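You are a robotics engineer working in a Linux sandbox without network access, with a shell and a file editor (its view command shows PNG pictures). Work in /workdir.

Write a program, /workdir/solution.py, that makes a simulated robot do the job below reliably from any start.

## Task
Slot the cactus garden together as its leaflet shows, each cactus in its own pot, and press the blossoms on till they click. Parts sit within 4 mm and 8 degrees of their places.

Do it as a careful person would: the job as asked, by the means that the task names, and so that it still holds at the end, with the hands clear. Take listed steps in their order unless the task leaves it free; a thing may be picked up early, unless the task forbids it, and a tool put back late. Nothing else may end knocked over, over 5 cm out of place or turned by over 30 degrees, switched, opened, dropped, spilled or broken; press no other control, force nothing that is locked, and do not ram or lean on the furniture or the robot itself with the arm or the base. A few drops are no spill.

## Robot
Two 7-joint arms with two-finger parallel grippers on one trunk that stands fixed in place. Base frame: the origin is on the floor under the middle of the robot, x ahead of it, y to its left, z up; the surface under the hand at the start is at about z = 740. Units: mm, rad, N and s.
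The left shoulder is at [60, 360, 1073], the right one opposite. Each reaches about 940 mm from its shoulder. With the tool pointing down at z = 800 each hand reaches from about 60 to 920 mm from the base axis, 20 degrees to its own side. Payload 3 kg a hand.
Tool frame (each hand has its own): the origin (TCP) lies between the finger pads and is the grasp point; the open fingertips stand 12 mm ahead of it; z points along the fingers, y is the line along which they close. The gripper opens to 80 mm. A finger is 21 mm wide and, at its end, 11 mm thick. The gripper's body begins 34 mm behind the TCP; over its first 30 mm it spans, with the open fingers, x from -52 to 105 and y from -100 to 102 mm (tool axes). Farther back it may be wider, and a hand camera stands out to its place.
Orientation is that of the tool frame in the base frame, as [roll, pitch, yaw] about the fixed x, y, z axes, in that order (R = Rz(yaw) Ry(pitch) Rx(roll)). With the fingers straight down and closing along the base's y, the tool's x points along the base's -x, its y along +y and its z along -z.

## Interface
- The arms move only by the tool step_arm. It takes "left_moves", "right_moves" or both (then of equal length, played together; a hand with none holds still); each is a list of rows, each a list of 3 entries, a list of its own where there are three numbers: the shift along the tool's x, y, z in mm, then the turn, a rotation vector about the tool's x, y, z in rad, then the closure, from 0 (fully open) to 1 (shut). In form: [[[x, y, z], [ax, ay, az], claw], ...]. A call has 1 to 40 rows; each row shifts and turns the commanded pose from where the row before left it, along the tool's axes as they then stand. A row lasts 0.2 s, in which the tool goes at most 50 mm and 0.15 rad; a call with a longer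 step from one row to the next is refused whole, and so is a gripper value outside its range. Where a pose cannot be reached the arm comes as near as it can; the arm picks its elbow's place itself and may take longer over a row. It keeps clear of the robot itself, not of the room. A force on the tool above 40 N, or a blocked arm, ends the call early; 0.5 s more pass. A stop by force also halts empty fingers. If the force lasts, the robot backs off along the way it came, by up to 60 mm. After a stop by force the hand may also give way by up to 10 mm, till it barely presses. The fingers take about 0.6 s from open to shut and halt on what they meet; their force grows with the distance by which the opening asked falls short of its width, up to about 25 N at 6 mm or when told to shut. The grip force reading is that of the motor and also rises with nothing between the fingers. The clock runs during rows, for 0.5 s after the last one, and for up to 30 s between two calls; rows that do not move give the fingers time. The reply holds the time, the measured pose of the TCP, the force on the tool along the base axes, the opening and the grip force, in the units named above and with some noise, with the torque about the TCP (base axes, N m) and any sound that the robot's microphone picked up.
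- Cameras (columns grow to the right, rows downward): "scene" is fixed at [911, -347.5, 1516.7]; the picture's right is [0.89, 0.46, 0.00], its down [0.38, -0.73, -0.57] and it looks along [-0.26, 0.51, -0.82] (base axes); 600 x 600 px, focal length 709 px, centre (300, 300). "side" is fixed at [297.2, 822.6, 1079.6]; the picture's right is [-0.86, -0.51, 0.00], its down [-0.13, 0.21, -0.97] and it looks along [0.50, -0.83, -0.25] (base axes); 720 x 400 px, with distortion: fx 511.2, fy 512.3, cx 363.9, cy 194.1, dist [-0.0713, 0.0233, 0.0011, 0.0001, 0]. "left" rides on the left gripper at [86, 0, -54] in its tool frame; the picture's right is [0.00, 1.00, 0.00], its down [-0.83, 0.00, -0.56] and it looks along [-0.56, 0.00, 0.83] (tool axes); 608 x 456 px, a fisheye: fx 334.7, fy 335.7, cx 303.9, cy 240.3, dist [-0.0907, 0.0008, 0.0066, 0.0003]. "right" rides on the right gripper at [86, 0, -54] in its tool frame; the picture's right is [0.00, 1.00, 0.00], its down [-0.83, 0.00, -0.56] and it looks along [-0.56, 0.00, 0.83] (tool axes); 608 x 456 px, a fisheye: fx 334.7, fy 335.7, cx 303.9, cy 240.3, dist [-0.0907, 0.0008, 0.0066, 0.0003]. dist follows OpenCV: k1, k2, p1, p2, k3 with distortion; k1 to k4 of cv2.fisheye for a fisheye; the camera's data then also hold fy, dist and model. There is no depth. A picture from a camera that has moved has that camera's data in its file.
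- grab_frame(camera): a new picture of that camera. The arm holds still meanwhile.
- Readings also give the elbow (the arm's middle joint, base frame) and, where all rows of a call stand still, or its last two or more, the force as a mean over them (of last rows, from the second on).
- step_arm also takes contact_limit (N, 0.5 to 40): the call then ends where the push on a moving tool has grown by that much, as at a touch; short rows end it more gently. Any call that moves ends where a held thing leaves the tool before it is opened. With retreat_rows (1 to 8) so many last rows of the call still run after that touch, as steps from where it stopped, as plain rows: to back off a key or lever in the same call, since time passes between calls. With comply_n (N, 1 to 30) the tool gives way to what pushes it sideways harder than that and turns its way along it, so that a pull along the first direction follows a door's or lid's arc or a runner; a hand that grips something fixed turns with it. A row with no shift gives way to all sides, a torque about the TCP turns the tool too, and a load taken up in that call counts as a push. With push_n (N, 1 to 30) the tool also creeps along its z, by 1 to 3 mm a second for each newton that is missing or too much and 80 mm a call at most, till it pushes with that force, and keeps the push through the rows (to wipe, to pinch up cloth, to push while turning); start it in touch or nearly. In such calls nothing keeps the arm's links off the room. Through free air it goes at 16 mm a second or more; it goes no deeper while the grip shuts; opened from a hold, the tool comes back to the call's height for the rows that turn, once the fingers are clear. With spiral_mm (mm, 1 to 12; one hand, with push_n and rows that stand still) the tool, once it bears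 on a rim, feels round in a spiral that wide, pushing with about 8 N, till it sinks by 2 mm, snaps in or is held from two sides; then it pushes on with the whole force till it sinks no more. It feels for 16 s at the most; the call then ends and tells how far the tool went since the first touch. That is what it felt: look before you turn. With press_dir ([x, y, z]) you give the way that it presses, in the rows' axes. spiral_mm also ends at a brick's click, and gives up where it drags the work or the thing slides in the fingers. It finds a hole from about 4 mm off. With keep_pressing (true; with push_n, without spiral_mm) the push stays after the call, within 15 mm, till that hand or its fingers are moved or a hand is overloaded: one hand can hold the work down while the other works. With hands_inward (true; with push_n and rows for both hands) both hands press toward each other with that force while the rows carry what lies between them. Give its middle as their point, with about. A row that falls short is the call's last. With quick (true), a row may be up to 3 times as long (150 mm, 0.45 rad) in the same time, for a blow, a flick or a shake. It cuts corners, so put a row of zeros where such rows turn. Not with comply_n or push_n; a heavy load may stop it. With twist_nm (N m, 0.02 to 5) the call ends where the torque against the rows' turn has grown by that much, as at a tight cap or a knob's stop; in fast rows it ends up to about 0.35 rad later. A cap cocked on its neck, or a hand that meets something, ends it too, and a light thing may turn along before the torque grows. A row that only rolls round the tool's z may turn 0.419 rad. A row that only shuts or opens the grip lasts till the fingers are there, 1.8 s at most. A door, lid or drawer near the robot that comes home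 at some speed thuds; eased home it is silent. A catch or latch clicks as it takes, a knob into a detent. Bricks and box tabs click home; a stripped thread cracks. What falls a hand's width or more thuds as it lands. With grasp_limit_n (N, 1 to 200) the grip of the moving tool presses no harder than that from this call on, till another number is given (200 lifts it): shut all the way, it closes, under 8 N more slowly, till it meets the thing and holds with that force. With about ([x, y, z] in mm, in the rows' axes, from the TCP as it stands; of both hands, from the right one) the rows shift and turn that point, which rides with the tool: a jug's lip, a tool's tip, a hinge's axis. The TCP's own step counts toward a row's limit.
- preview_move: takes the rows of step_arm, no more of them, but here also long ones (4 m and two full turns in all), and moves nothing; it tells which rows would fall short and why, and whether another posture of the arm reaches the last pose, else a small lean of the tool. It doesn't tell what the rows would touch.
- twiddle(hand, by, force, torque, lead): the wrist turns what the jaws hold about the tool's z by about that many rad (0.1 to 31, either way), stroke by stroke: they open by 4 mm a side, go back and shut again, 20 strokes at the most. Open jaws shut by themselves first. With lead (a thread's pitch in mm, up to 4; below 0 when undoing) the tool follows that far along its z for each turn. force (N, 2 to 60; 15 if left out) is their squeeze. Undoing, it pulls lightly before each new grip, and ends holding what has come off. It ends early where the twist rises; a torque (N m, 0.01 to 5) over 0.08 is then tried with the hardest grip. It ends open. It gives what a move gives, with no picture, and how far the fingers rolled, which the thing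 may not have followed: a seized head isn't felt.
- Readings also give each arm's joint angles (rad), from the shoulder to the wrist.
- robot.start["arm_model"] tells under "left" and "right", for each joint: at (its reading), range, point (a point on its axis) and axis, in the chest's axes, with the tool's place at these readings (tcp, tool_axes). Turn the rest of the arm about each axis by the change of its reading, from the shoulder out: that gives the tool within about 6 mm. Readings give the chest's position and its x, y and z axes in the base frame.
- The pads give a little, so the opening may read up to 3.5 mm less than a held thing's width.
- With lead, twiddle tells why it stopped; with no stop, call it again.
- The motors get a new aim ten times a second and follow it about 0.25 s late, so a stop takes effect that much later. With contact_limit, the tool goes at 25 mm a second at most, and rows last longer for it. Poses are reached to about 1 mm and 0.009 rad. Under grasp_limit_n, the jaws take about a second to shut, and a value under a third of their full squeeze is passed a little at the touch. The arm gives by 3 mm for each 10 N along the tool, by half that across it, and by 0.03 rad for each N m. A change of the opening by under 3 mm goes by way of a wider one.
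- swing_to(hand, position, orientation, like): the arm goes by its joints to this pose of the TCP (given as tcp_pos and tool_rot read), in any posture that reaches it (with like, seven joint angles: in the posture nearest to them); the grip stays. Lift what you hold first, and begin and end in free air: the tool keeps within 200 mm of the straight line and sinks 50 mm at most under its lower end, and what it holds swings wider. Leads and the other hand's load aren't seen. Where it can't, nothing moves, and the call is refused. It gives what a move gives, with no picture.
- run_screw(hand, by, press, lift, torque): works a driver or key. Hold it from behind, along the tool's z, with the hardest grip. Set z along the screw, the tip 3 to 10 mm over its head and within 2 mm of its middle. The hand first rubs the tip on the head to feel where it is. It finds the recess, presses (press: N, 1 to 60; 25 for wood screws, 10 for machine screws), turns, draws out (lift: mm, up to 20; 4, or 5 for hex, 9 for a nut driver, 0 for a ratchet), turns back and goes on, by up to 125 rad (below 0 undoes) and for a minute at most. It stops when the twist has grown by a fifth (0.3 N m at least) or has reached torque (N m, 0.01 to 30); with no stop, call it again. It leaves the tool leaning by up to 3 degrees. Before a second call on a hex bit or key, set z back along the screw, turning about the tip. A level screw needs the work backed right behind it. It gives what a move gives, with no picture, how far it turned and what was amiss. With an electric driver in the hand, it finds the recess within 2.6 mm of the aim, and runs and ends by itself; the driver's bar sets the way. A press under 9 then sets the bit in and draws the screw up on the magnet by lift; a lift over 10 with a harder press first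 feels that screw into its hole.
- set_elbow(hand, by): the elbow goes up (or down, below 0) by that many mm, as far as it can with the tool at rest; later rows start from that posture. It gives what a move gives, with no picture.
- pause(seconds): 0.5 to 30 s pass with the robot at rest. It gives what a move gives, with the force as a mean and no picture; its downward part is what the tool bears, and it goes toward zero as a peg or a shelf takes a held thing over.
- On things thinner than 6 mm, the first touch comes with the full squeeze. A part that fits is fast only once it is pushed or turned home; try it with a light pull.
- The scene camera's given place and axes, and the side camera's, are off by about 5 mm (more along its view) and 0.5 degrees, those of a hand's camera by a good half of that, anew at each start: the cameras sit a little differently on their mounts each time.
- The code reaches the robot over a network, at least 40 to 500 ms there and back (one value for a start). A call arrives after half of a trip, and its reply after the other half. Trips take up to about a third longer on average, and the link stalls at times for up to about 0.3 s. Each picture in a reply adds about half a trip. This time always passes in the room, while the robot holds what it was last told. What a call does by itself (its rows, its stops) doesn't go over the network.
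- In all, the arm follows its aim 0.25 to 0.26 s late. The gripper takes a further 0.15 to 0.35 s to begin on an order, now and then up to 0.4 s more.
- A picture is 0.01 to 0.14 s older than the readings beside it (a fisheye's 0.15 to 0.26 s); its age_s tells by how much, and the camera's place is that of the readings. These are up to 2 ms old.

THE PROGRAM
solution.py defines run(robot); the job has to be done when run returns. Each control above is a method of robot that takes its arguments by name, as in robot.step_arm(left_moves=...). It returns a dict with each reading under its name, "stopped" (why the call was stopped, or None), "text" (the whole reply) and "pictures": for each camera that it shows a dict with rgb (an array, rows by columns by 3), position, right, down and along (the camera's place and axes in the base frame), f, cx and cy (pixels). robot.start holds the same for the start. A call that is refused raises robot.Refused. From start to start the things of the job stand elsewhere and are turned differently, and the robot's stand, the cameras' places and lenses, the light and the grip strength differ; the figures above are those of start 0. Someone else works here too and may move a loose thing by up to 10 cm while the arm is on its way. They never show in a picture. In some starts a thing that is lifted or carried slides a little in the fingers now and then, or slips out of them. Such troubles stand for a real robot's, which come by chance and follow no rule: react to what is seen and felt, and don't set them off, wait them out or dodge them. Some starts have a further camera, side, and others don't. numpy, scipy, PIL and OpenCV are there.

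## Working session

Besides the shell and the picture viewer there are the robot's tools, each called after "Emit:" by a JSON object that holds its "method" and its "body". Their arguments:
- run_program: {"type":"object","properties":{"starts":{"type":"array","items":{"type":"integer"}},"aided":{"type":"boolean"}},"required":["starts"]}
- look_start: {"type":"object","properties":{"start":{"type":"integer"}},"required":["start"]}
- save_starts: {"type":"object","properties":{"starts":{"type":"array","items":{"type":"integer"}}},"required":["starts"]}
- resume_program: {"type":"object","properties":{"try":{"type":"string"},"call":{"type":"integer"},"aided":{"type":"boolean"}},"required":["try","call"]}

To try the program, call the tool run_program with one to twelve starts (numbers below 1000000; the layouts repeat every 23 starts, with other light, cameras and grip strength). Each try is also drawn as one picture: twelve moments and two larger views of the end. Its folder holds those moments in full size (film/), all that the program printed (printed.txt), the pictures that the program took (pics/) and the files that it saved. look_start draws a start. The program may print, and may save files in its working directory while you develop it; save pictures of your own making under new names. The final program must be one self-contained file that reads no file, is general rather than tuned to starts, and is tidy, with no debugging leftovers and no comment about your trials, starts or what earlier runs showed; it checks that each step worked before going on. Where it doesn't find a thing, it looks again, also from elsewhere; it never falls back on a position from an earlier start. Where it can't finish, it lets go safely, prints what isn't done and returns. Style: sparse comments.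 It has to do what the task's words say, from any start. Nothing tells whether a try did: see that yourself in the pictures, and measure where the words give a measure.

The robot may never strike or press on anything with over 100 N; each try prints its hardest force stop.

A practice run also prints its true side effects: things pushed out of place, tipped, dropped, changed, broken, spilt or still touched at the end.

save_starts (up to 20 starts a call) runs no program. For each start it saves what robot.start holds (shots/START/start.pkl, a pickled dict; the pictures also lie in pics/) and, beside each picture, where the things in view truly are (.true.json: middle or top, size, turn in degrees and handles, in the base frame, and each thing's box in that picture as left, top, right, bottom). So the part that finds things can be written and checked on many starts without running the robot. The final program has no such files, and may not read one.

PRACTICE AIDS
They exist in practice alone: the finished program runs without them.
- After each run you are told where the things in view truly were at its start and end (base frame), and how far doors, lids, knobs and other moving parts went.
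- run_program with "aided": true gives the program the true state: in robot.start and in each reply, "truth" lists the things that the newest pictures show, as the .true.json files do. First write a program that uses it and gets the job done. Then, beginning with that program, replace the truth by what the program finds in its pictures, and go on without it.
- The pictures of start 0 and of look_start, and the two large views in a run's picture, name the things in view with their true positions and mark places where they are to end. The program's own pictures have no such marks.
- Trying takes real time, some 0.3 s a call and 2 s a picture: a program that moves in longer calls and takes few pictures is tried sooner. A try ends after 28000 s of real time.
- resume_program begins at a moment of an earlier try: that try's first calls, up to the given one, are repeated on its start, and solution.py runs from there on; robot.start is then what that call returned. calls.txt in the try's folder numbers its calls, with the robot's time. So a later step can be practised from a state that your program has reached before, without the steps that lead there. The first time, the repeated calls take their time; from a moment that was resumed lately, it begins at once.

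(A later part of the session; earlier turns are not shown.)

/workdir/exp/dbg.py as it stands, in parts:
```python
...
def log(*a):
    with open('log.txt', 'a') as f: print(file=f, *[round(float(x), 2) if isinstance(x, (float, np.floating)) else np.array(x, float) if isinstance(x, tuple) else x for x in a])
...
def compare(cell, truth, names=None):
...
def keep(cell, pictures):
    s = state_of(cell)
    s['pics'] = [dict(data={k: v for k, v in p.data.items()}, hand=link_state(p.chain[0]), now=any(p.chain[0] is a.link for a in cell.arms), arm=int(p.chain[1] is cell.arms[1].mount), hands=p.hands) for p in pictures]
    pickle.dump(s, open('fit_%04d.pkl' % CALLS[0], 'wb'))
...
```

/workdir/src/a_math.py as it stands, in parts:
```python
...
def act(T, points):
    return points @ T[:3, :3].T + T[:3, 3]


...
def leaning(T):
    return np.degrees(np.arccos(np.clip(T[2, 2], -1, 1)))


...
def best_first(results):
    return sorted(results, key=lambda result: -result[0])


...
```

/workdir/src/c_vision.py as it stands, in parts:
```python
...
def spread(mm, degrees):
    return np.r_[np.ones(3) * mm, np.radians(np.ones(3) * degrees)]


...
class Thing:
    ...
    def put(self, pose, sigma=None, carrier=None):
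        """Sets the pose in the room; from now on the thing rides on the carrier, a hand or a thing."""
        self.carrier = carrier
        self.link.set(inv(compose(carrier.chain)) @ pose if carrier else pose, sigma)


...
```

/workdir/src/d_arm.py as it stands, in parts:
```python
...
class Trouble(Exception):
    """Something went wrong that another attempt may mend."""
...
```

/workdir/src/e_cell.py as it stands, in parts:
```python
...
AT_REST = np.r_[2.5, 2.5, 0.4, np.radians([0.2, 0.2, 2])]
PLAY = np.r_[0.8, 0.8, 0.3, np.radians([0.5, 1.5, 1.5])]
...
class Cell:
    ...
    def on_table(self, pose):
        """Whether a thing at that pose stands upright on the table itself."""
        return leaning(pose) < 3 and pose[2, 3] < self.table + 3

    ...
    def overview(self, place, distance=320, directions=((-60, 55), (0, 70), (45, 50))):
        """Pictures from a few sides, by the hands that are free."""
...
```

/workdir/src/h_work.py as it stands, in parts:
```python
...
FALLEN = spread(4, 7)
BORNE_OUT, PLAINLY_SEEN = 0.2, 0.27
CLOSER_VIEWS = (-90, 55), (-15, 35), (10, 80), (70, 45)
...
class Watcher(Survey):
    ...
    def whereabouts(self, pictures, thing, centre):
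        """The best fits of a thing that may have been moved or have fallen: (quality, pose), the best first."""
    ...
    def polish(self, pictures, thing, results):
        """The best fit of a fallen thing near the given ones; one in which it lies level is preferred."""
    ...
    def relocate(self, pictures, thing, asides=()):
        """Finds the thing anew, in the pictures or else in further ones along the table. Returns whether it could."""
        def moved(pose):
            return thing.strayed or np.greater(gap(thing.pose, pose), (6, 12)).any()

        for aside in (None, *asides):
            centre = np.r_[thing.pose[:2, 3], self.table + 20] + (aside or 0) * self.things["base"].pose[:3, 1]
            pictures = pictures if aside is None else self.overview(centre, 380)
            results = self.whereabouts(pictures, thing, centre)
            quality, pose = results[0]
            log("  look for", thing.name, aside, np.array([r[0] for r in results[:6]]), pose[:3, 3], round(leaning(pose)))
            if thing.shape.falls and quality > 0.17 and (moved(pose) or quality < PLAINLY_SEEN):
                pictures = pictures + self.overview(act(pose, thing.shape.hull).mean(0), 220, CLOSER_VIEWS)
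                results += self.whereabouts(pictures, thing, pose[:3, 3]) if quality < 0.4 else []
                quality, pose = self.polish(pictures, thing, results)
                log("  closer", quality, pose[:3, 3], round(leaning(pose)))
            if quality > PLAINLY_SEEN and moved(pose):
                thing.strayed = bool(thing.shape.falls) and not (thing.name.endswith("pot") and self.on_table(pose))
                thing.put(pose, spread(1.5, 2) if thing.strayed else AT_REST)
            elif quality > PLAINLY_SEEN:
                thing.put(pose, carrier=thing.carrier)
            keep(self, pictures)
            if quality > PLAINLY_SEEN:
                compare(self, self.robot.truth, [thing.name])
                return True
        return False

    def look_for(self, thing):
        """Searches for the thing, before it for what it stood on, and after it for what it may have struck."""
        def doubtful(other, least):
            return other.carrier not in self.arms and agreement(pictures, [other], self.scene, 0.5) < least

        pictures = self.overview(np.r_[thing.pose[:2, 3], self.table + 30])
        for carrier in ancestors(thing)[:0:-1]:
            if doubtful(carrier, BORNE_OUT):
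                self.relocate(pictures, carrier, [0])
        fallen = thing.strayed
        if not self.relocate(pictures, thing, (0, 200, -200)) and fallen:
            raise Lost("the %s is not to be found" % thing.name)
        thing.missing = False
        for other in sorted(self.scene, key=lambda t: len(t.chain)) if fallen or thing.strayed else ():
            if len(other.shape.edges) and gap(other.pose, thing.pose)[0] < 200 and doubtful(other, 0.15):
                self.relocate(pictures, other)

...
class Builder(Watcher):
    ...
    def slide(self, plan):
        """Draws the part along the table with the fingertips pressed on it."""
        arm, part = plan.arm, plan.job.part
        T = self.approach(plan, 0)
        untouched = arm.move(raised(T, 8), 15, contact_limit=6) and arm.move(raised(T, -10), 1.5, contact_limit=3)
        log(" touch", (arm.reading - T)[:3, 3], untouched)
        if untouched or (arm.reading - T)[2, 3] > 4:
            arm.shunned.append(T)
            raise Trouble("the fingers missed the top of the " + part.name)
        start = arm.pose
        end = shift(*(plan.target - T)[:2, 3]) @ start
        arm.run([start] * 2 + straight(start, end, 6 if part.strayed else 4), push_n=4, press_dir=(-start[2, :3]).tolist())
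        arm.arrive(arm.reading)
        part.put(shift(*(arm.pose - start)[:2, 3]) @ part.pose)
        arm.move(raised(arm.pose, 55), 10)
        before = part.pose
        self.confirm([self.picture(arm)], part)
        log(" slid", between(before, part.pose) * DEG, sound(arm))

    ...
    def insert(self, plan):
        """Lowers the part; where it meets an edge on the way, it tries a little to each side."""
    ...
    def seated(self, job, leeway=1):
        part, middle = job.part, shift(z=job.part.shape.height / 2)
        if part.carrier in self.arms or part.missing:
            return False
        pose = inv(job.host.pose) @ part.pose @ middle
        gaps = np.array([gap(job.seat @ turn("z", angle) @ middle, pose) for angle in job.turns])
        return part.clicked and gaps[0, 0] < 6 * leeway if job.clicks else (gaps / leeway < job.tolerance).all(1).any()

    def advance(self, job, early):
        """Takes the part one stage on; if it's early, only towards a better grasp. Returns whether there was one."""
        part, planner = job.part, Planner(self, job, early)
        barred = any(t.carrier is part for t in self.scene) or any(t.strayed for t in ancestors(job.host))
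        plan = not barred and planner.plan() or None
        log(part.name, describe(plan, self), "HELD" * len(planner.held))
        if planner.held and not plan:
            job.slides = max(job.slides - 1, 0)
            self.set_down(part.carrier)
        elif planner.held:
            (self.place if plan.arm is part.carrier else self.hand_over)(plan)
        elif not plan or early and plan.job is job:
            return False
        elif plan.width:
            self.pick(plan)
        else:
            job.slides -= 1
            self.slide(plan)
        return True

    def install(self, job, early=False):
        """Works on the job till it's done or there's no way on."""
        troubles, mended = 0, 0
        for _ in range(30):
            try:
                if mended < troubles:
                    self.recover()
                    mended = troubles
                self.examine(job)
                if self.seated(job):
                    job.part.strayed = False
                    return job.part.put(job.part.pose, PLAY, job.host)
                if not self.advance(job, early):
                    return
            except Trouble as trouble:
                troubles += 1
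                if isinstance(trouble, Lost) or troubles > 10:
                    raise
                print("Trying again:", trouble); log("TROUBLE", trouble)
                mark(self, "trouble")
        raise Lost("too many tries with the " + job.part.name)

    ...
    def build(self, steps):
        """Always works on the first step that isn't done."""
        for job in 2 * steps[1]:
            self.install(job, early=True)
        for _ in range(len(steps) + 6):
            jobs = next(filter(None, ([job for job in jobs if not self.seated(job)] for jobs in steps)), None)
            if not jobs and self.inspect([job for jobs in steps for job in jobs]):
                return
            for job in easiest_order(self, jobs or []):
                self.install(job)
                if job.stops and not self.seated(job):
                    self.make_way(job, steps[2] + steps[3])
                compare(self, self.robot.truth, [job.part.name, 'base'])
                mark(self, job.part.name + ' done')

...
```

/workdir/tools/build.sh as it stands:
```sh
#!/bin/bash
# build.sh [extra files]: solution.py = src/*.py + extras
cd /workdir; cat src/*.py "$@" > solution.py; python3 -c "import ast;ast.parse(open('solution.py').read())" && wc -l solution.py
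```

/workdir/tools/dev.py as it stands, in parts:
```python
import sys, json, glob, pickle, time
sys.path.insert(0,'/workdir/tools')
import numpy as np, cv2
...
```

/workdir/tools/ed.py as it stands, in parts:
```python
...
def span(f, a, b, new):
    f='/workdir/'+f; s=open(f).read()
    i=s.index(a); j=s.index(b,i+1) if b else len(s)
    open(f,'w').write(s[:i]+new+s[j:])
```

```bash
cd /workdir; cat > /tmp/e.py <<'E'
import sys; sys.path.insert(0,'/workdir/tools'); from ed import *
h='src/h_work.py'
span(h, '''        for aside in (None, *asides):''', '''    def look_for(self, thing):''', '''        found = []
        for aside in (None, *asides):
            centre = np.r_[thing.pose[:2, 3], self.table + 20] + (aside or 0) * self.things["base"].pose[:3, 1]
            pictures = pictures if aside is None else self.overview(centre, 380)
            results = self.whereabouts(pictures, thing, centre)
            quality, pose = results[0]
            log("  look for", thing.name, aside, np.array([r[0] for r in results[:6]]), pose[:3, 3], round(leaning(pose)))
            if thing.shape.falls and quality > 0.17 and (moved(pose) or quality < PLAINLY_SEEN):
                pictures = pictures + self.overview(act(pose, thing.shape.hull).mean(0), 220, CLOSER_VIEWS)
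                results += self.whereabouts(pictures, thing, pose[:3, 3]) if quality < 0.4 else []
                quality, pose = self.polish(pictures, thing, results)
                log("  closer", quality, pose[:3, 3], round(leaning(pose)))
            found.append((quality, pose))
            keep(self, pictures)
            if quality > (BEYOND_DOUBT if thing.strayed else PLAINLY_SEEN):
                break
        quality, pose = best_first(found)[0]
        if quality > PLAINLY_SEEN and moved(pose):
            thing.strayed = bool(thing.shape.falls) and not (thing.name.endswith("pot") and self.on_table(pose))
            thing.put(pose, spread(1.5, 2) if thing.strayed else AT_REST)
        elif quality > PLAINLY_SEEN:
            thing.put(pose, carrier=thing.carrier)
        keep(self, pictures); compare(self, self.robot.truth, [thing.name])
        return quality > PLAINLY_SEEN

''')
sub(h, "BORNE_OUT, PLAINLY_SEEN = 0.2, 0.27", "BORNE_OUT, PLAINLY_SEEN, BEYOND_DOUBT = 0.2, 0.27, 0.37")
sub(h, '''            arm.shunned.append(T)
            raise Trouble("missed the " + part.name)''', '''            arm.shunned.append(T)
            part.missing = part.strayed
            raise Trouble("missed the " + part.name)''')
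sub(h, '''    def advance(self, job, early):''', '''    def done(self, job):
        """Whether the part is seated; if so, it counts as riding on its host from now on."""
        if not self.seated(job):
            return False
        job.part.strayed = False
        if job.part.carrier is not job.host:
            job.part.put(job.part.pose, PLAY, job.host)
        return True

    def advance(self, job, early):''')
sub(h, '''                if self.seated(job):
                    job.part.strayed = False
                    return job.part.put(job.part.pose, PLAY, job.host)
                if not self.advance(job, early):
                    return
''', '''                if self.done(job) or not self.advance(job, early):
                    return
''')
sub(h, "[job for job in jobs if not self.seated(job)] for jobs in steps)), None)", "[job for job in jobs if not self.done(job)] for jobs in steps)), None)")
E
python3 /tmp/e.py; cat src/a_math.py src/c_vision.py
```

```text
"""Assembles the cactus garden: one hand carries each part, the other hand's camera watches."""
import collections
import contextlib
import copy
import functools
import itertools
import re

import cv2
import numpy as np
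from scipy.spatial.transform import Rotation

# ---------------------------------------------------------------- poses (4 x 4, mm)


def shift(x=0.0, y=0.0, z=0.0):
    T = np.eye(4)
    T[:3, 3] = x, y, z
    return T


def twist(d):
    T = shift(*d[:3])
    T[:3, :3] = Rotation.from_rotvec(d[3:]).as_matrix()
    return T


def turn(axis, degrees):
    return twist(np.radians(degrees) * np.eye(6)[3 + "xyz".index(axis)])


def inv(T):
    U = np.eye(4)
    U[:3, :3] = T[:3, :3].T
    U[:3, 3] = -T[:3, 3] @ T[:3, :3]
    return U


def between(A, B):
    """Shift and rotation vector that lead from A to B, in A's axes."""
    D = inv(A) @ B
    return np.r_[D[:3, 3], Rotation.from_matrix(D[:3, :3]).as_rotvec()]


def gap(A, B):
    d = between(A, B)
    return np.linalg.norm(d[:3]), np.degrees(np.linalg.norm(d[3:]))


def act(T, points):
    return points @ T[:3, :3].T + T[:3, 3]


def unit(v):
    return v / (np.linalg.norm(v, axis=-1, keepdims=True) + 1e-12)


def heading(T):
    return np.degrees(np.arctan2(T[1, 0] - T[0, 1], T[0, 0] + T[1, 1]))


def leaning(T):
    return np.degrees(np.arccos(np.clip(T[2, 2], -1, 1)))


def lattice(*axes):
    return np.array(list(itertools.product(*axes)), float)


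def best_first(results):
    return sorted(results, key=lambda result: -result[0])


def spaced(a, b, step):
    return np.linspace(a, b, int(np.ceil(abs(b - a) / step)) + 1)


# ---------------------------------------------------------------- finding things in pictures


def spread(mm, degrees):
    return np.r_[np.ones(3) * mm, np.radians(np.ones(3) * degrees)]


class Link:
    """An uncertain pose: the estimate, and the prior's mean and deviation along its own axes."""

    def __init__(self, pose, sigma):
        self.set(pose, sigma)

    def set(self, pose, sigma=None):
        self.pose, self.mean = pose.copy(), pose.copy()
        if sigma is not None:
            self.sigma = sigma


def compose(chain):
    T = np.eye(4)
    for link in chain:
        T = T @ link.pose
    return T


class Thing:
    def __init__(self, name, shape, pose=None):
        self.name, self.shape, self.carrier = name, shape, None
        self.origin = self.aim = None  # where it was picked up, and where it's being taken
        self.missing = self.strayed = self.clicked = False
        self.link = Link(np.eye(4) if pose is None else pose, spread(3, 3))

    @property
    def chain(self):
        return (self.carrier.chain if self.carrier else []) + [self.link]

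    @property
    def pose(self):
        return compose(self.chain)

    def put(self, pose, sigma=None, carrier=None):
        """Sets the pose in the room; from now on the thing rides on the carrier, a hand or a thing."""
        self.carrier = carrier
        self.link.set(inv(compose(carrier.chain)) @ pose if carrier else pose, sigma)


def ancestors(thing):
    return [thing] + (ancestors(thing.carrier) if isinstance(thing.carrier, Thing) else [])


def white_point(rgb):
    """Chroma and brightness of the grey things that fill most of a picture."""
    pixels = rgb[::3, ::3].reshape(-1, 3).astype(float)
    pixels = pixels[(pixels.min(1) > 50) & (pixels.max(1) < 245)]
    logs = np.log(pixels + 4)
    chroma, centre = logs[:, (0, 2)] - logs[:, 1:2], np.zeros(2)
    for radius in np.repeat([0.25, 0.15, 0.1, 0.07, 0.05], 4):
        near = np.linalg.norm(chroma - centre, axis=1) < radius
        centre = chroma[near].mean(0)
    return centre, np.median(pixels[near].mean(1))


class Picture:
    def __init__(self, data, chain, white, hands):
        self.chain, self.hands, self.data = chain, hands, data
        self.rgb = cv2.GaussianBlur(data["rgb"].astype(np.float32), (0, 0), 0.6)
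        logs = np.log(self.rgb + 4)
        self.chroma = logs[..., (0, 2)] - logs[..., 1:2] - white[0].astype(np.float32)
        self.light = np.log((self.rgb.max(2) + self.rgb.mean(2) + 2) / (2 * np.float32(white[1])))
        self.maps = {}

    @property
    def pose(self):
        return compose(self.chain)

    def without(self, things):
        """A copy in which the things have lost their colour."""
        blank = copy.copy(self)
        blank.chroma, blank.maps = self.chroma.copy(), {}
        for thing in things:
            uv, seen = self.project(act(inv(self.pose) @ thing.pose, thing.shape.hull))
            if seen.any():
                cv2.fillConvexPoly(blank.chroma, cv2.convexHull(uv[seen].astype(np.int32)), (0, 0))
        return blank

    def likeness(self, colour):
        """How much each pixel is like the colour, from 0 to 255."""
        if colour not in self.maps:
            red, blue, dim, bright = list(COLOURS.values())[colour]
            centre = np.float32([red, blue])
            size = np.linalg.norm(centre)
            off = self.chroma - centre
            along = off @ unit(centre)
            across = (off ** 2).sum(2) - along ** 2
            along = np.where(along > 0, along / (0.06 + 0.5 * size), along / (0.05 + 0.25 * size))
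            beyond = np.maximum(0, np.maximum(np.log(dim) - self.light, self.light - np.log(bright)))
            cost = along ** 2 + across / (0.05 + 0.13 * size) ** 2 + (beyond / 0.15) ** 2
            self.maps[colour] = np.rint(255 * np.exp(-cost / 2)).astype(np.uint8)
        return self.maps[colour]

    def project(self, points):
        """Pixels of points in the camera's frame, and which of them are in the picture."""
        d, (k1, k2, k3, k4) = self.data, map(float, self.data["dist"])
        r = np.hypot(points[..., 0], points[..., 1]) + 1e-9
        angle = np.arctan2(r, points[..., 2])
        a = np.minimum(angle, 1.4) ** 2
        scale = angle * (1 + a * (k1 + a * (k2 + a * (k3 + a * k4)))) / r
        u, v = points[..., 0] * scale * d["f"] + d["cx"], points[..., 1] * scale * d["fy"] + d["cy"]
        rows, columns = self.light.shape
        return np.stack([u, v], -1), (angle < 1.02) & (u > 4) & (v > 4) & (u < columns - 5) & (v < rows - 5)


def hidden(eye, points, hands, things, own=None):
    """Which world points lie behind a hand or one of the things, seen from the eye."""
    blocked = np.zeros(len(points), bool)
    solids = [(pose, boxes, None) for pose, boxes in hands]
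    for pose, boxes, thing in solids + [(t.pose, t.shape.boxes, t) for t in things]:
        flat = thing is not None and thing.shape.mask is not None
        if thing is not None and thing is own and not flat:
            continue
        back = inv(pose)
        start = act(back, points)
        rays = act(back, eye) - start + 1e-9
        margin = np.array([-1.5, 1.5] if thing is None else [0, 0])[:, None, None]
        cuts = (boxes[:, :, None] + margin - start) / rays
        near, far = cuts.min(1).max(-1), cuts.max(1).min(-1)
        near = np.maximum(near, 0.6 / np.linalg.norm(rays, axis=1))
        hit = ((near < far) & (far < 1)).any(0)
        if flat and hit.any():
            along = np.linspace(near[0, hit], far[0, hit], 12)[..., None]
            depth = thing.shape.covers(start[hit] + along * rays[hit])
            hit[hit] = (depth > (0.5 if thing is own else -0.7)).any(0)
        blocked |= hit
    return blocked


def sample(image, uv):
    uv = uv.astype(np.float32)
    return cv2.remap(image, uv[..., 0], uv[..., 1], cv2.INTER_LINEAR, borderMode=cv2.BORDER_REPLICATE)


def colour_match(pictures, shape, poses, most=200):
    """How well the pictures show the shape's colours, for each of many poses."""
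    total, count = np.zeros(len(poses)), np.zeros(len(poses))
    stride = len(shape.skin) // most + 1
    skin = shape.skin[np.random.default_rng(0).permutation(len(shape.skin))[::stride]].astype(np.float32)
    for picture in pictures:
        local = (inv(picture.pose) @ poses).astype(np.float32)
        turned = local[:, :3, :3].transpose(0, 2, 1)
        points = skin[:, :3] @ turned + local[:, None, :3, 3]
        towards = unit((turned @ -local[:, :3, 3:])[..., 0])
        uv, seen = picture.project(points)
        weight = seen * np.clip(3 * towards @ skin[:, 3:6].T - 0.3, 0, 1) * skin[:, 7] * stride
        for colour in np.unique(skin[:, 6]):
            of = skin[:, 6] == colour
            total += (sample(picture.likeness(int(colour)), uv[:, of]) * weight[:, of]).sum(1) / 255
        count += weight.clip(0).sum(1)
    return total / (count + 0.3)


def brighter(pictures, inside, outside, poses):
    """How much brighter the inside points look than their partners, for each of many poses."""
    total, count = np.zeros(len(poses)), np.zeros(len(poses))
    for picture in pictures:
        local = inv(picture.pose) @ poses
        (a, seen), (b, _) = (picture.project(points @ local[:, :3, :3].transpose(0, 2, 1) + local[:, None, :3, 3])
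                             for points in (inside, outside))
        total += (seen * np.clip(sample(picture.light, a) - sample(picture.light, b), -0.3, 0.3)).sum(1)
        count += seen.sum(1)
    return total / (count + len(inside) / 2) / 0.3


def taken(things, shape, poses):
    """For each of many poses, whether the shape's middle would lie in one of the things."""
    inside, middles = np.zeros(len(poses), bool), poses[:, :3] @ (0, 0, shape.height / 2, 1)
    for thing in things:
        local, boxes = act(inv(thing.pose), middles)[:, None], thing.shape.boxes
        inside |= ((local > boxes[:, 0] - (4, 4, 0)) & (local < boxes[:, 1] + (4, 4, 0))).all(2).any(1)
    return inside


def scattered(centre, extent):
    """Random places and headings round the centre."""
    count = int(np.clip(np.prod(extent) / 3, 3000, 24000))
    places = np.random.default_rng(0).uniform(-1, 1, (count, 3)) * (*extent, np.pi)
    T = np.tile(np.eye(4), (count, 1, 1))
    T[:, :3, :3] = Rotation.from_euler("z", places[:, 2:]).as_matrix()
    T[:, :2, 3] = places[:, :2]
    return centre @ T


def tumbled(poses):
    """The poses, half of them leaning."""
    rng, poses = np.random.default_rng(1), poses.copy()
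    lean = rng.normal(size=(len(poses), 3)) * rng.choice((0, 0, 0, 0.3, 0.3, 0.8), (len(poses), 1))
    poses[:, :3, :3] = Rotation.from_rotvec(lean).as_matrix() @ poses[:, :3, :3]
    return poses


def search(pictures, shape, poses, others, keep, tilting):
    """Leads many poses to the few free ones at which the shape best matches the colours."""
    rng, middle = np.random.default_rng(0), shift(z=shape.height / 2)
    score = colour_match(pictures, shape, poses, 30)
    for count, brood, mm, rad in ((6 * keep, 60, 9, 0.3), (3 * keep, 60, 4, 0.12), (2 * keep, 60, 2, 0.05), (keep, 1, 0, 0)):
        chosen, score, poses = [], score - taken(others, shape, poses), poses @ middle
        marks = np.c_[poses[:, :3, 3], poses[:, :3, 2] * 30 * tilting]
        for i in np.argsort(-score)[:2000]:
            if len(chosen) < count and (np.linalg.norm(marks[chosen] - marks[i], axis=1) > 22).all():
                chosen.append(i)
        poses = np.repeat(poses[chosen], brood, 0)
        noise = rng.normal(size=(len(poses), 6)) * (mm, mm, tilting * mm / 2, tilting * rad / 2, tilting * rad / 2, rad)
        noise[::brood] = 0
        poses[:, :3, 3] += noise[:, :3]
        poses[:, :3, :3] = Rotation.from_rotvec(noise[:, 3:]).as_matrix() @ poses[:, :3, :3]
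        poses = poses @ inv(middle)
        score = colour_match(pictures, shape, poses)
    return list(zip(poses, score))


class Sighting:
    """A thing's predicted edges in one picture, and the picture's edges beside each of them."""

    def __init__(self, picture, thing, scene, reach):
        self.picture, self.thing = picture, thing
        edges = thing.shape.edges
        camera = picture.pose
        local = inv(camera) @ thing.pose
        points = act(local, edges[:, :3])
        facing = -(edges[:, 6:12].reshape(-1, 2, 3) @ local[:3, :3].T * unit(points)[:, None]).sum(-1)
        uv, seen = picture.project(points)
        slope = np.stack([picture.project(points + 0.01 * e)[0] - uv for e in np.eye(3)], -1) / 0.01
        tangent = np.einsum("nij,nj->ni", slope, edges[:, 3:6] @ local[:3, :3].T)
        length = np.linalg.norm(tangent, axis=1)
        hole = edges[:, 13] == COLOUR["hole"]
        outline = (facing.max(1) > 0) & (facing.min(1) < 0)
        seen &= np.where(edges[:, 14], outline, np.where(hole, facing[:, 0], facing.max(1)) > 0.08) & (length > 0.4)
        seen[seen] = ~hidden(camera[:3, 3], act(camera, points[seen]), picture.hands, scene, thing)
        self.count = seen.sum()
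        if not self.count:
            return
        self.edges, self.uv, facing, hole = edges[seen], uv[seen], facing[seen], hole[seen]
        tangent = unit(tangent[seen])
        self.normal = tangent[:, ::-1] * (1, -1)
        self.points = act(camera, points[seen])
        self.gradient = np.einsum("ni,nij->nj", self.normal, slope[seen]) @ camera[:3, :3].T
        self.weight = np.minimum(1, length[seen] * thing.shape.step / 4)

        offsets = np.arange(-reach - 2, reach + 2.1, 0.5)
        line = self.uv[:, None] + offsets[:, None] * self.normal[:, None]
        profile = sum(sample(picture.rgb, line + k * tangent[:, None]) for k in (-1, 0, 1)) / 3
        change = profile[:, 4:-2] - profile[:, 2:-4]
        strength = np.linalg.norm(change, axis=2)
        before, here, after = strength[:, :-2], strength[:, 1:-1], strength[:, 2:]
        contrast = here / (profile[:, 4:-4].mean(2) + 25)
        self.offsets = offsets[4:-4]
        self.found = self.offsets + 0.25 * (after - before) / np.maximum(2 * here - before - after, 1e-6)
        cue, cues = np.zeros(here.shape), np.zeros((self.count, 1))
        for side, part in ((0, slice(7, -1)), (1, slice(1, -7))):
            for colour in np.unique(self.edges[:, 12 + side]).astype(int):
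                of = (self.edges[:, 12 + side] == colour) & (facing[:, side] > 0.15)
                if colour < COLOUR["hole"] and of.any():
                    cue[of] += sample(picture.likeness(colour), line[of][:, part]) / 255
                    cues[of] += 1
        cue = np.where(cues > 0, cue / np.maximum(cues, 1), 0.5)
        darker = np.where(hole[:, None] & (change[:, 1:-1].sum(2) < 0), 0.05, 1)
        peak = (here >= before) & (here > after)
        self.merit = peak * contrast ** 2 / (contrast ** 2 + 0.07 ** 2) * (0.25 + 0.75 * cue) * darker

    def jacobian(self, link):
        J = np.zeros((self.count, 6))
        for sign, chain in ((1, self.thing.chain), (-1, self.picture.chain)):
            if link in chain:
                frame = compose(chain[:chain.index(link) + 1])
                g = self.gradient @ frame[:3, :3]
                J += sign * np.c_[g, np.cross(act(inv(frame), self.points), g)]
        return J

    def match(self, expected, tolerance):
        value = self.merit * np.exp(-0.5 * np.minimum(((self.found - expected[:, None]) / tolerance) ** 2, 60))
        best = np.arange(self.count), value.argmax(1)
        return np.where(value[best] > 0, self.found[best], expected), value[best]


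def sightings(pictures, things, scene, reach):
    found = [Sighting(p, t, scene, reach) for p in pictures for t in things]
    return [s for s in found if s.count >= 4]


def align(pictures, things, scene, link, sigma, reach=14):
    """Coarse search for one link's pose, within about twice sigma."""
    seen = sightings(pictures, things, scene, reach)
    if not seen:
        return
    J = np.vstack([s.jacobian(link) for s in seen])
    merit = np.vstack([s.merit * s.weight[:, None] for s in seen]).astype(np.float32)
    keep = slice(None, None, len(J) // 500 + 1)
    J, merit = J[keep], merit[keep]
    rng = np.random.default_rng(0)
    tries = rng.normal(size=(3000, 6)) * sigma
    tries[0] = 0
    for blur, stride in ((3.5, 0.3), (2.5, 0.15), (2.0, 0.07), (1.5, 0.0)):
        kernel = np.exp(-0.5 * (np.arange(-8, 9) / blur) ** 2)
        padded = np.pad(merit, ((0, 0), (9, 9)))
        table = np.max([np.roll(padded, k - 8, 1) * w for k, w in enumerate(kernel)], 0)
        cells = np.rint((tries @ J.T + reach) * 2 + 9).clip(0, table.shape[1] - 1).astype(int)
        score = table[np.arange(len(J)), cells].mean(1) - 0.002 * ((tries / sigma) ** 2).sum(1)
        best = tries[np.argsort(-score)[:30]]
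        tries = np.vstack([best, np.repeat(best, 40, 0) + rng.normal(size=(1200, 6)) * sigma * stride])
    link.pose = link.pose @ twist(best[0])


def refine(pictures, things, scene, links, reaches=(5, 3, 2)):
    """Least-squares fit of the links to the pictures' edges."""
    sigma = np.concatenate([link.sigma for link in links])
    for reach in reaches:
        seen = sightings(pictures, things, scene, reach)
        rows = [np.hstack([s.jacobian(link) for link in links]) for s in seen]
        prior = np.concatenate([between(link.pose, link.mean) for link in links])
        step = np.zeros(len(prior))
        for tolerance in np.geomspace(reach / 2, max(0.7, reach / 4), 4):
            stiffness = 1 / (sigma ** 2 + (prior - step) ** 2 / 4)  # a prior that's far off counts less
            H, b = np.diag(stiffness), stiffness * prior
            for s, J in zip(seen, rows):
                found, value = s.match(J @ step, tolerance)
                weighted = J.T * (s.weight * value)
                H += weighted @ J
                b = b + weighted @ found
            step = np.linalg.solve(H, b)
        for link, d in zip(links, step.reshape(-1, 6)):
            link.pose = link.pose @ twist(d)


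def agreement(pictures, things, scene, unseen=0.0):
    """The share of the things' visible edges that the pictures bear out."""
    seen = sightings(pictures, things, scene, 2)
    borne_out = sum(s.weight @ s.match(np.zeros(s.count), 1.0)[1] for s in seen)
    return (borne_out + 5 * unseen) / (sum(s.weight.sum() for s in seen) + 5)


def colour_shown(pictures, thing, scene):
    """How much of the thing's own colour the pictures show where it would be in view."""
    skin, shown = thing.shape.skin, 0
    skin = skin[(skin[:, 7] > 0) & (skin[:, 6] == COLOUR.get(thing.shape.colour))]
    points, normals = act(thing.pose, skin[:, :3]), skin[:, 3:6] @ thing.pose[:3, :3].T
    for picture in pictures if len(skin) else ():
        eye = picture.pose[:3, 3]
        uv, seen = picture.project(act(inv(picture.pose), points))
        facing = np.sqrt((unit(eye - points) * normals).sum(1).clip(0))
        seen &= ~hidden(eye, points, picture.hands, scene, thing)
        shown += (seen * facing * (sample(picture.likeness(int(skin[0, 6])), uv[None]) / 255 - 0.15)).mean()
    return max(shown, 0)


def line_up(pictures, things, scene, link, wide, leaps=()):
    """Fits the link near its prior and, if that fits clearly better, after a leap or up to twice wide from there."""
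    pose, mean, results = link.pose, link.mean, []
    for leap in [None, np.eye(4), *leaps]:
        link.pose, link.mean = pose, mean
        if leap is not None:
            link.pose = leap @ pose
            align(pictures, things, scene, link, wide, 30)
            link.set(link.pose)
        align(pictures, things, scene, link, link.sigma * 0.7)
        refine(pictures, things, scene, [link], (4, 2))
        colour = np.sqrt(0.02 + sum(colour_shown(pictures, thing, scene) for thing in things))
        results.append((agreement(pictures, things, scene) * colour * (0.8 if results else 1), link.pose, link.mean))
    best = max(results, key=lambda r: r[0])
    if best is not results[0]: log("  wide", things[0].name, np.array([r[0] for r in results]) / results[0][0], between(pose, best[1]) * DEG)
    _, link.pose, link.mean = best
```

```bash
cd /workdir; cat > /tmp/e.py <<'E'
import sys; sys.path.insert(0,'/workdir/tools'); from ed import *
h='src/h_work.py'
sub(h, '''        job.part.strayed = False
        if job.part.carrier is not job.host:
            job.part.put(job.part.pose, PLAY, job.host)
        return True''', '''        job.part.strayed = False
        job.part.put(job.part.pose, PLAY, job.host)
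        return True''')
E
python3 /tmp/e.py; tools/build.sh exp/dbg.py exp/e6.py; cat src/f_survey.py; grep -n -E "log\(|keep\(|mark\(|compare\(|truth" src/*.py | grep -v -E "np\.log\(" | grep -v -E ":[0-9]+: +(log|keep|mark|compare)\([^;]*$" ; python3 -m pyflakes --version
```

```text
2527 solution.py
class Survey(Cell):
    # target (back, out), azimuth (outward), elevation, distance
    VIEWS = [((0, 40), -70, 55, 270), ((0, 0), -115, 62, 260), ((0, 40), 0, 78, 250),
             ((10, 110), -15, 38, 310), ((60, 200), 45, 58, 290), ((110, 270), 5, 72, 290),
             ((0, 120), 75, 45, 290)]

    def find_board(self, pictures):
        board, self.things = Thing("base", board_shape()), {}
        for attempt in range(4):
            if self.find(pictures, board, shift(650), (280, 550), 0, np.r_[8, 8, 3, STANDING[3:]], 0.25):
                break
            pictures = []
            for arm in self.arms:
                arm.move(shift(480 + 40 * attempt, arm.sign * (330 - 50 * attempt), 1100) @ DOWN)
                pictures.append(self.picture(arm))
        else:
            raise Lost("the garden base is not to be seen")
        if board.pose[:2, 0] @ board.pose[:2, 3] < 0:
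            board.link.set(board.pose @ turn("z", 180))
        self.find_leaflets(pictures, board)
        return board, pictures

    def find_leaflets(self, pictures, board):
        """The garden's leaflet stands behind the base, in a row with another kit's and close to the wall."""
        along, up, lean = spaced(-200, 200, 16), spaced(20, 130, 8), turn("y", -60)
        edges = [np.vstack([lattice([d], along, [0]), lattice(up, [d - 210, 210 - d], [0])]) for d in (4, -5)]

        def best(centre, angles, backs, sides, neighbours=(0,), count=None):
            places = np.array([centre @ turn("z", a) @ shift(x, y) for a, x, y in lattice(angles, backs, sides)])
            scores = sum(brighter(pictures, edges[0][:count], edges[1][:count], places @ shift(y=y) @ lean)
                         for y in neighbours)
            return scores.max(), places[scores.argmax()]

        own = shift(*board.pose[:2, 3], self.table + 4) @ turn("z", heading(board.pose))
        own = best(own, spaced(-8, 8, 0.7), spaced(110, 190, 2), [0], count=len(along))[1]
        own = best(own, [0], [0], spaced(-200, 200, 3))[1]
        rows = {y: best(own, spaced(-3, 3, 0.3), spaced(-6, 6, 2), (-3, 0, 3), (0, y)) for y in (-640, 640)}
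        side = max(rows, key=lambda y: rows[y][0])
        own = rows[side][1]
        score, other = best(own, [0], [0], side + spaced(-60, 60, 3))
        log("leaflet", own[:3, 3], heading(own), other[:3, 3], score, [round(float(r[0]), 2) for r in rows.values()])
        self.wall = own @ shift(195)
        self.things["leaflet"] = Thing("leaflet", leaflet_shape(), own @ lean)
        self.things["other leaflet"] = Thing("leaflet", leaflet_shape(), other @ lean)
        self.things["other kit"] = Thing("other kit", neighbour_shape(), raised(other, -4))
        if score < 0.15:
            del self.things["other leaflet"], self.things["other kit"]

    def survey(self):
        """Finds the base and the parts, and begins anew if the base is moved meanwhile."""
        from_above = [self.picture(a, self.robot.start["pictures"][a.side]) for a in self.arms]
        for _ in range(3):
            (board, from_above), pictures = self.find_board(from_above), []
            for arm in self.arms:
                self.park(self.other(arm))
                for (back, out), azimuth, elevation, distance in self.VIEWS:
                    target = act(board.pose, np.array([back, out * arm.sign, 16]))
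                    pictures += self.look(arm, target, heading(board.pose) + azimuth * arm.sign, elevation, distance)
            self.calibrate(pictures, board)
            if min(agreement([picture], [board], self.scene, 0.5) for picture in pictures) > 0.35:
                break
            for arm in self.arms:
                arm.mount.pose, self.table = arm.mount.mean, TABLE
                self.park(arm)
            from_above = [self.picture(arm) for arm in self.arms]
        else:
            raise Lost("the views of the garden base don't agree")
        self.find_leaflets(from_above + pictures, board)
        self.find_kit(pictures)
        self.fit(pictures, [t for t in self.scene if len(t.shape.edges)], mounts=True)
        self.table = board.pose[2, 3]
        for arm in self.arms:
            arm.mount.set(arm.mount.pose)
        for name, thing in self.things.items():
            rack = self.things.get(RACKS.get(name.split()[0])) if name not in BLOCKS else None
            thing.put(thing.pose, PLAY if rack else AT_REST, rack)
        return pictures

    def calibrate(self, pictures, board):
        """Finds how the cameras sit on the hands, from the base seen in many ways."""
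        board.link.sigma = np.r_[10, 10, 2, np.radians([0.1, 0.1, 5])]
        board.link.set(shift(*board.pose[:2, 3], TABLE) @ turn("z", heading(board.pose)))
        for wide in (spread(6, 0.5), spread(2, 0.2)):
            for picture in pictures:
                hand = picture.chain[0]
                hand.pose = hand.mean
                align([picture], [board], self.scene, hand, wide, 30)
            self.fit(pictures, [board], mounts=True)
        self.table = board.pose[2, 3]
        turned = self.try_places(pictures, board, [board.pose, board.pose @ turn("z", 180)], STANDING)
        board.link.set(turned[0][1], STANDING)

    def find_kit(self, pictures):
        def locate(name, shape, centre, extent, height=0, sigma=STANDING):
            thing = Thing(name, shape)
            for side in (0, 0.6, -0.6, None):
                if self.find(pictures, thing, centre, extent, height, sigma, 0.32 if side == 0 else 0.25):
                    return thing.pose
                if side is not None:
                    pictures.extend(self.overview(act(centre, side * extent[1] * Y)))
            raise Lost("the %s is not to be found" % name)

        garden = self.things["base"].pose
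        racks = {name: locate(name, block_shape(*size), garden, (190, 400)) for name, size in BLOCKS.items()}
        locate("fence", plate_shape("fence", "white", 10), racks["fence block"], (5, 5), 6, LEANING)
        for kind, cactus in itertools.product(("broad", "pegged"), CACTI):
            name = kind + " " + cactus
            locate(name, plate_shape(name, cactus, 24), racks[kind + " rack"], (110, 60), 4, LEANING)
        locate("sign", plate_shape("sign", "yellow", 10), racks["broad rack"], (110, 60), 12, LEANING)
        for i in range(3):
            locate("blossom %d" % i, blossom_shape(), racks["pegged rack"], (90, 70), 22)
        for colour in POCKETS:
            locate(colour + " pot", pot_shape(colour), garden @ shift(50), (220, 450))


src/b_shapes.py:3:# log(R/G), log(B/G), least and greatest brightness against the table's
src/c_vision.py:369:    if best is not results[0]: log("  wide", things[0].name, np.array([r[0] for r in results]) / results[0][0], between(pose, best[1]) * DEG)
src/d_arm.py:234:        if np.abs(self.angles - angles).max() > 0.2 or gap(target, self.reading)[0] > 3.5: log("SWING", self.angles - angles, gap(target, self.reading))
src/e_cell.py:254:        if not results or results[0][0] < 0.4: log("find", thing.name, [round(float(r[0]), 2) for r in results], results[0][1][:3, 3] if results else None)
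src/h_work.py:151:        keep(self, pictures); compare(self, self.robot.truth, [thing.name])
src/h_work.py:520:                print("Trying again:", trouble); log("TROUBLE", trouble)
src/h_work.py:589:        print("Can't go on:", trouble); log(traceback.format_exc())
python3.13: No module named pyflakes
```

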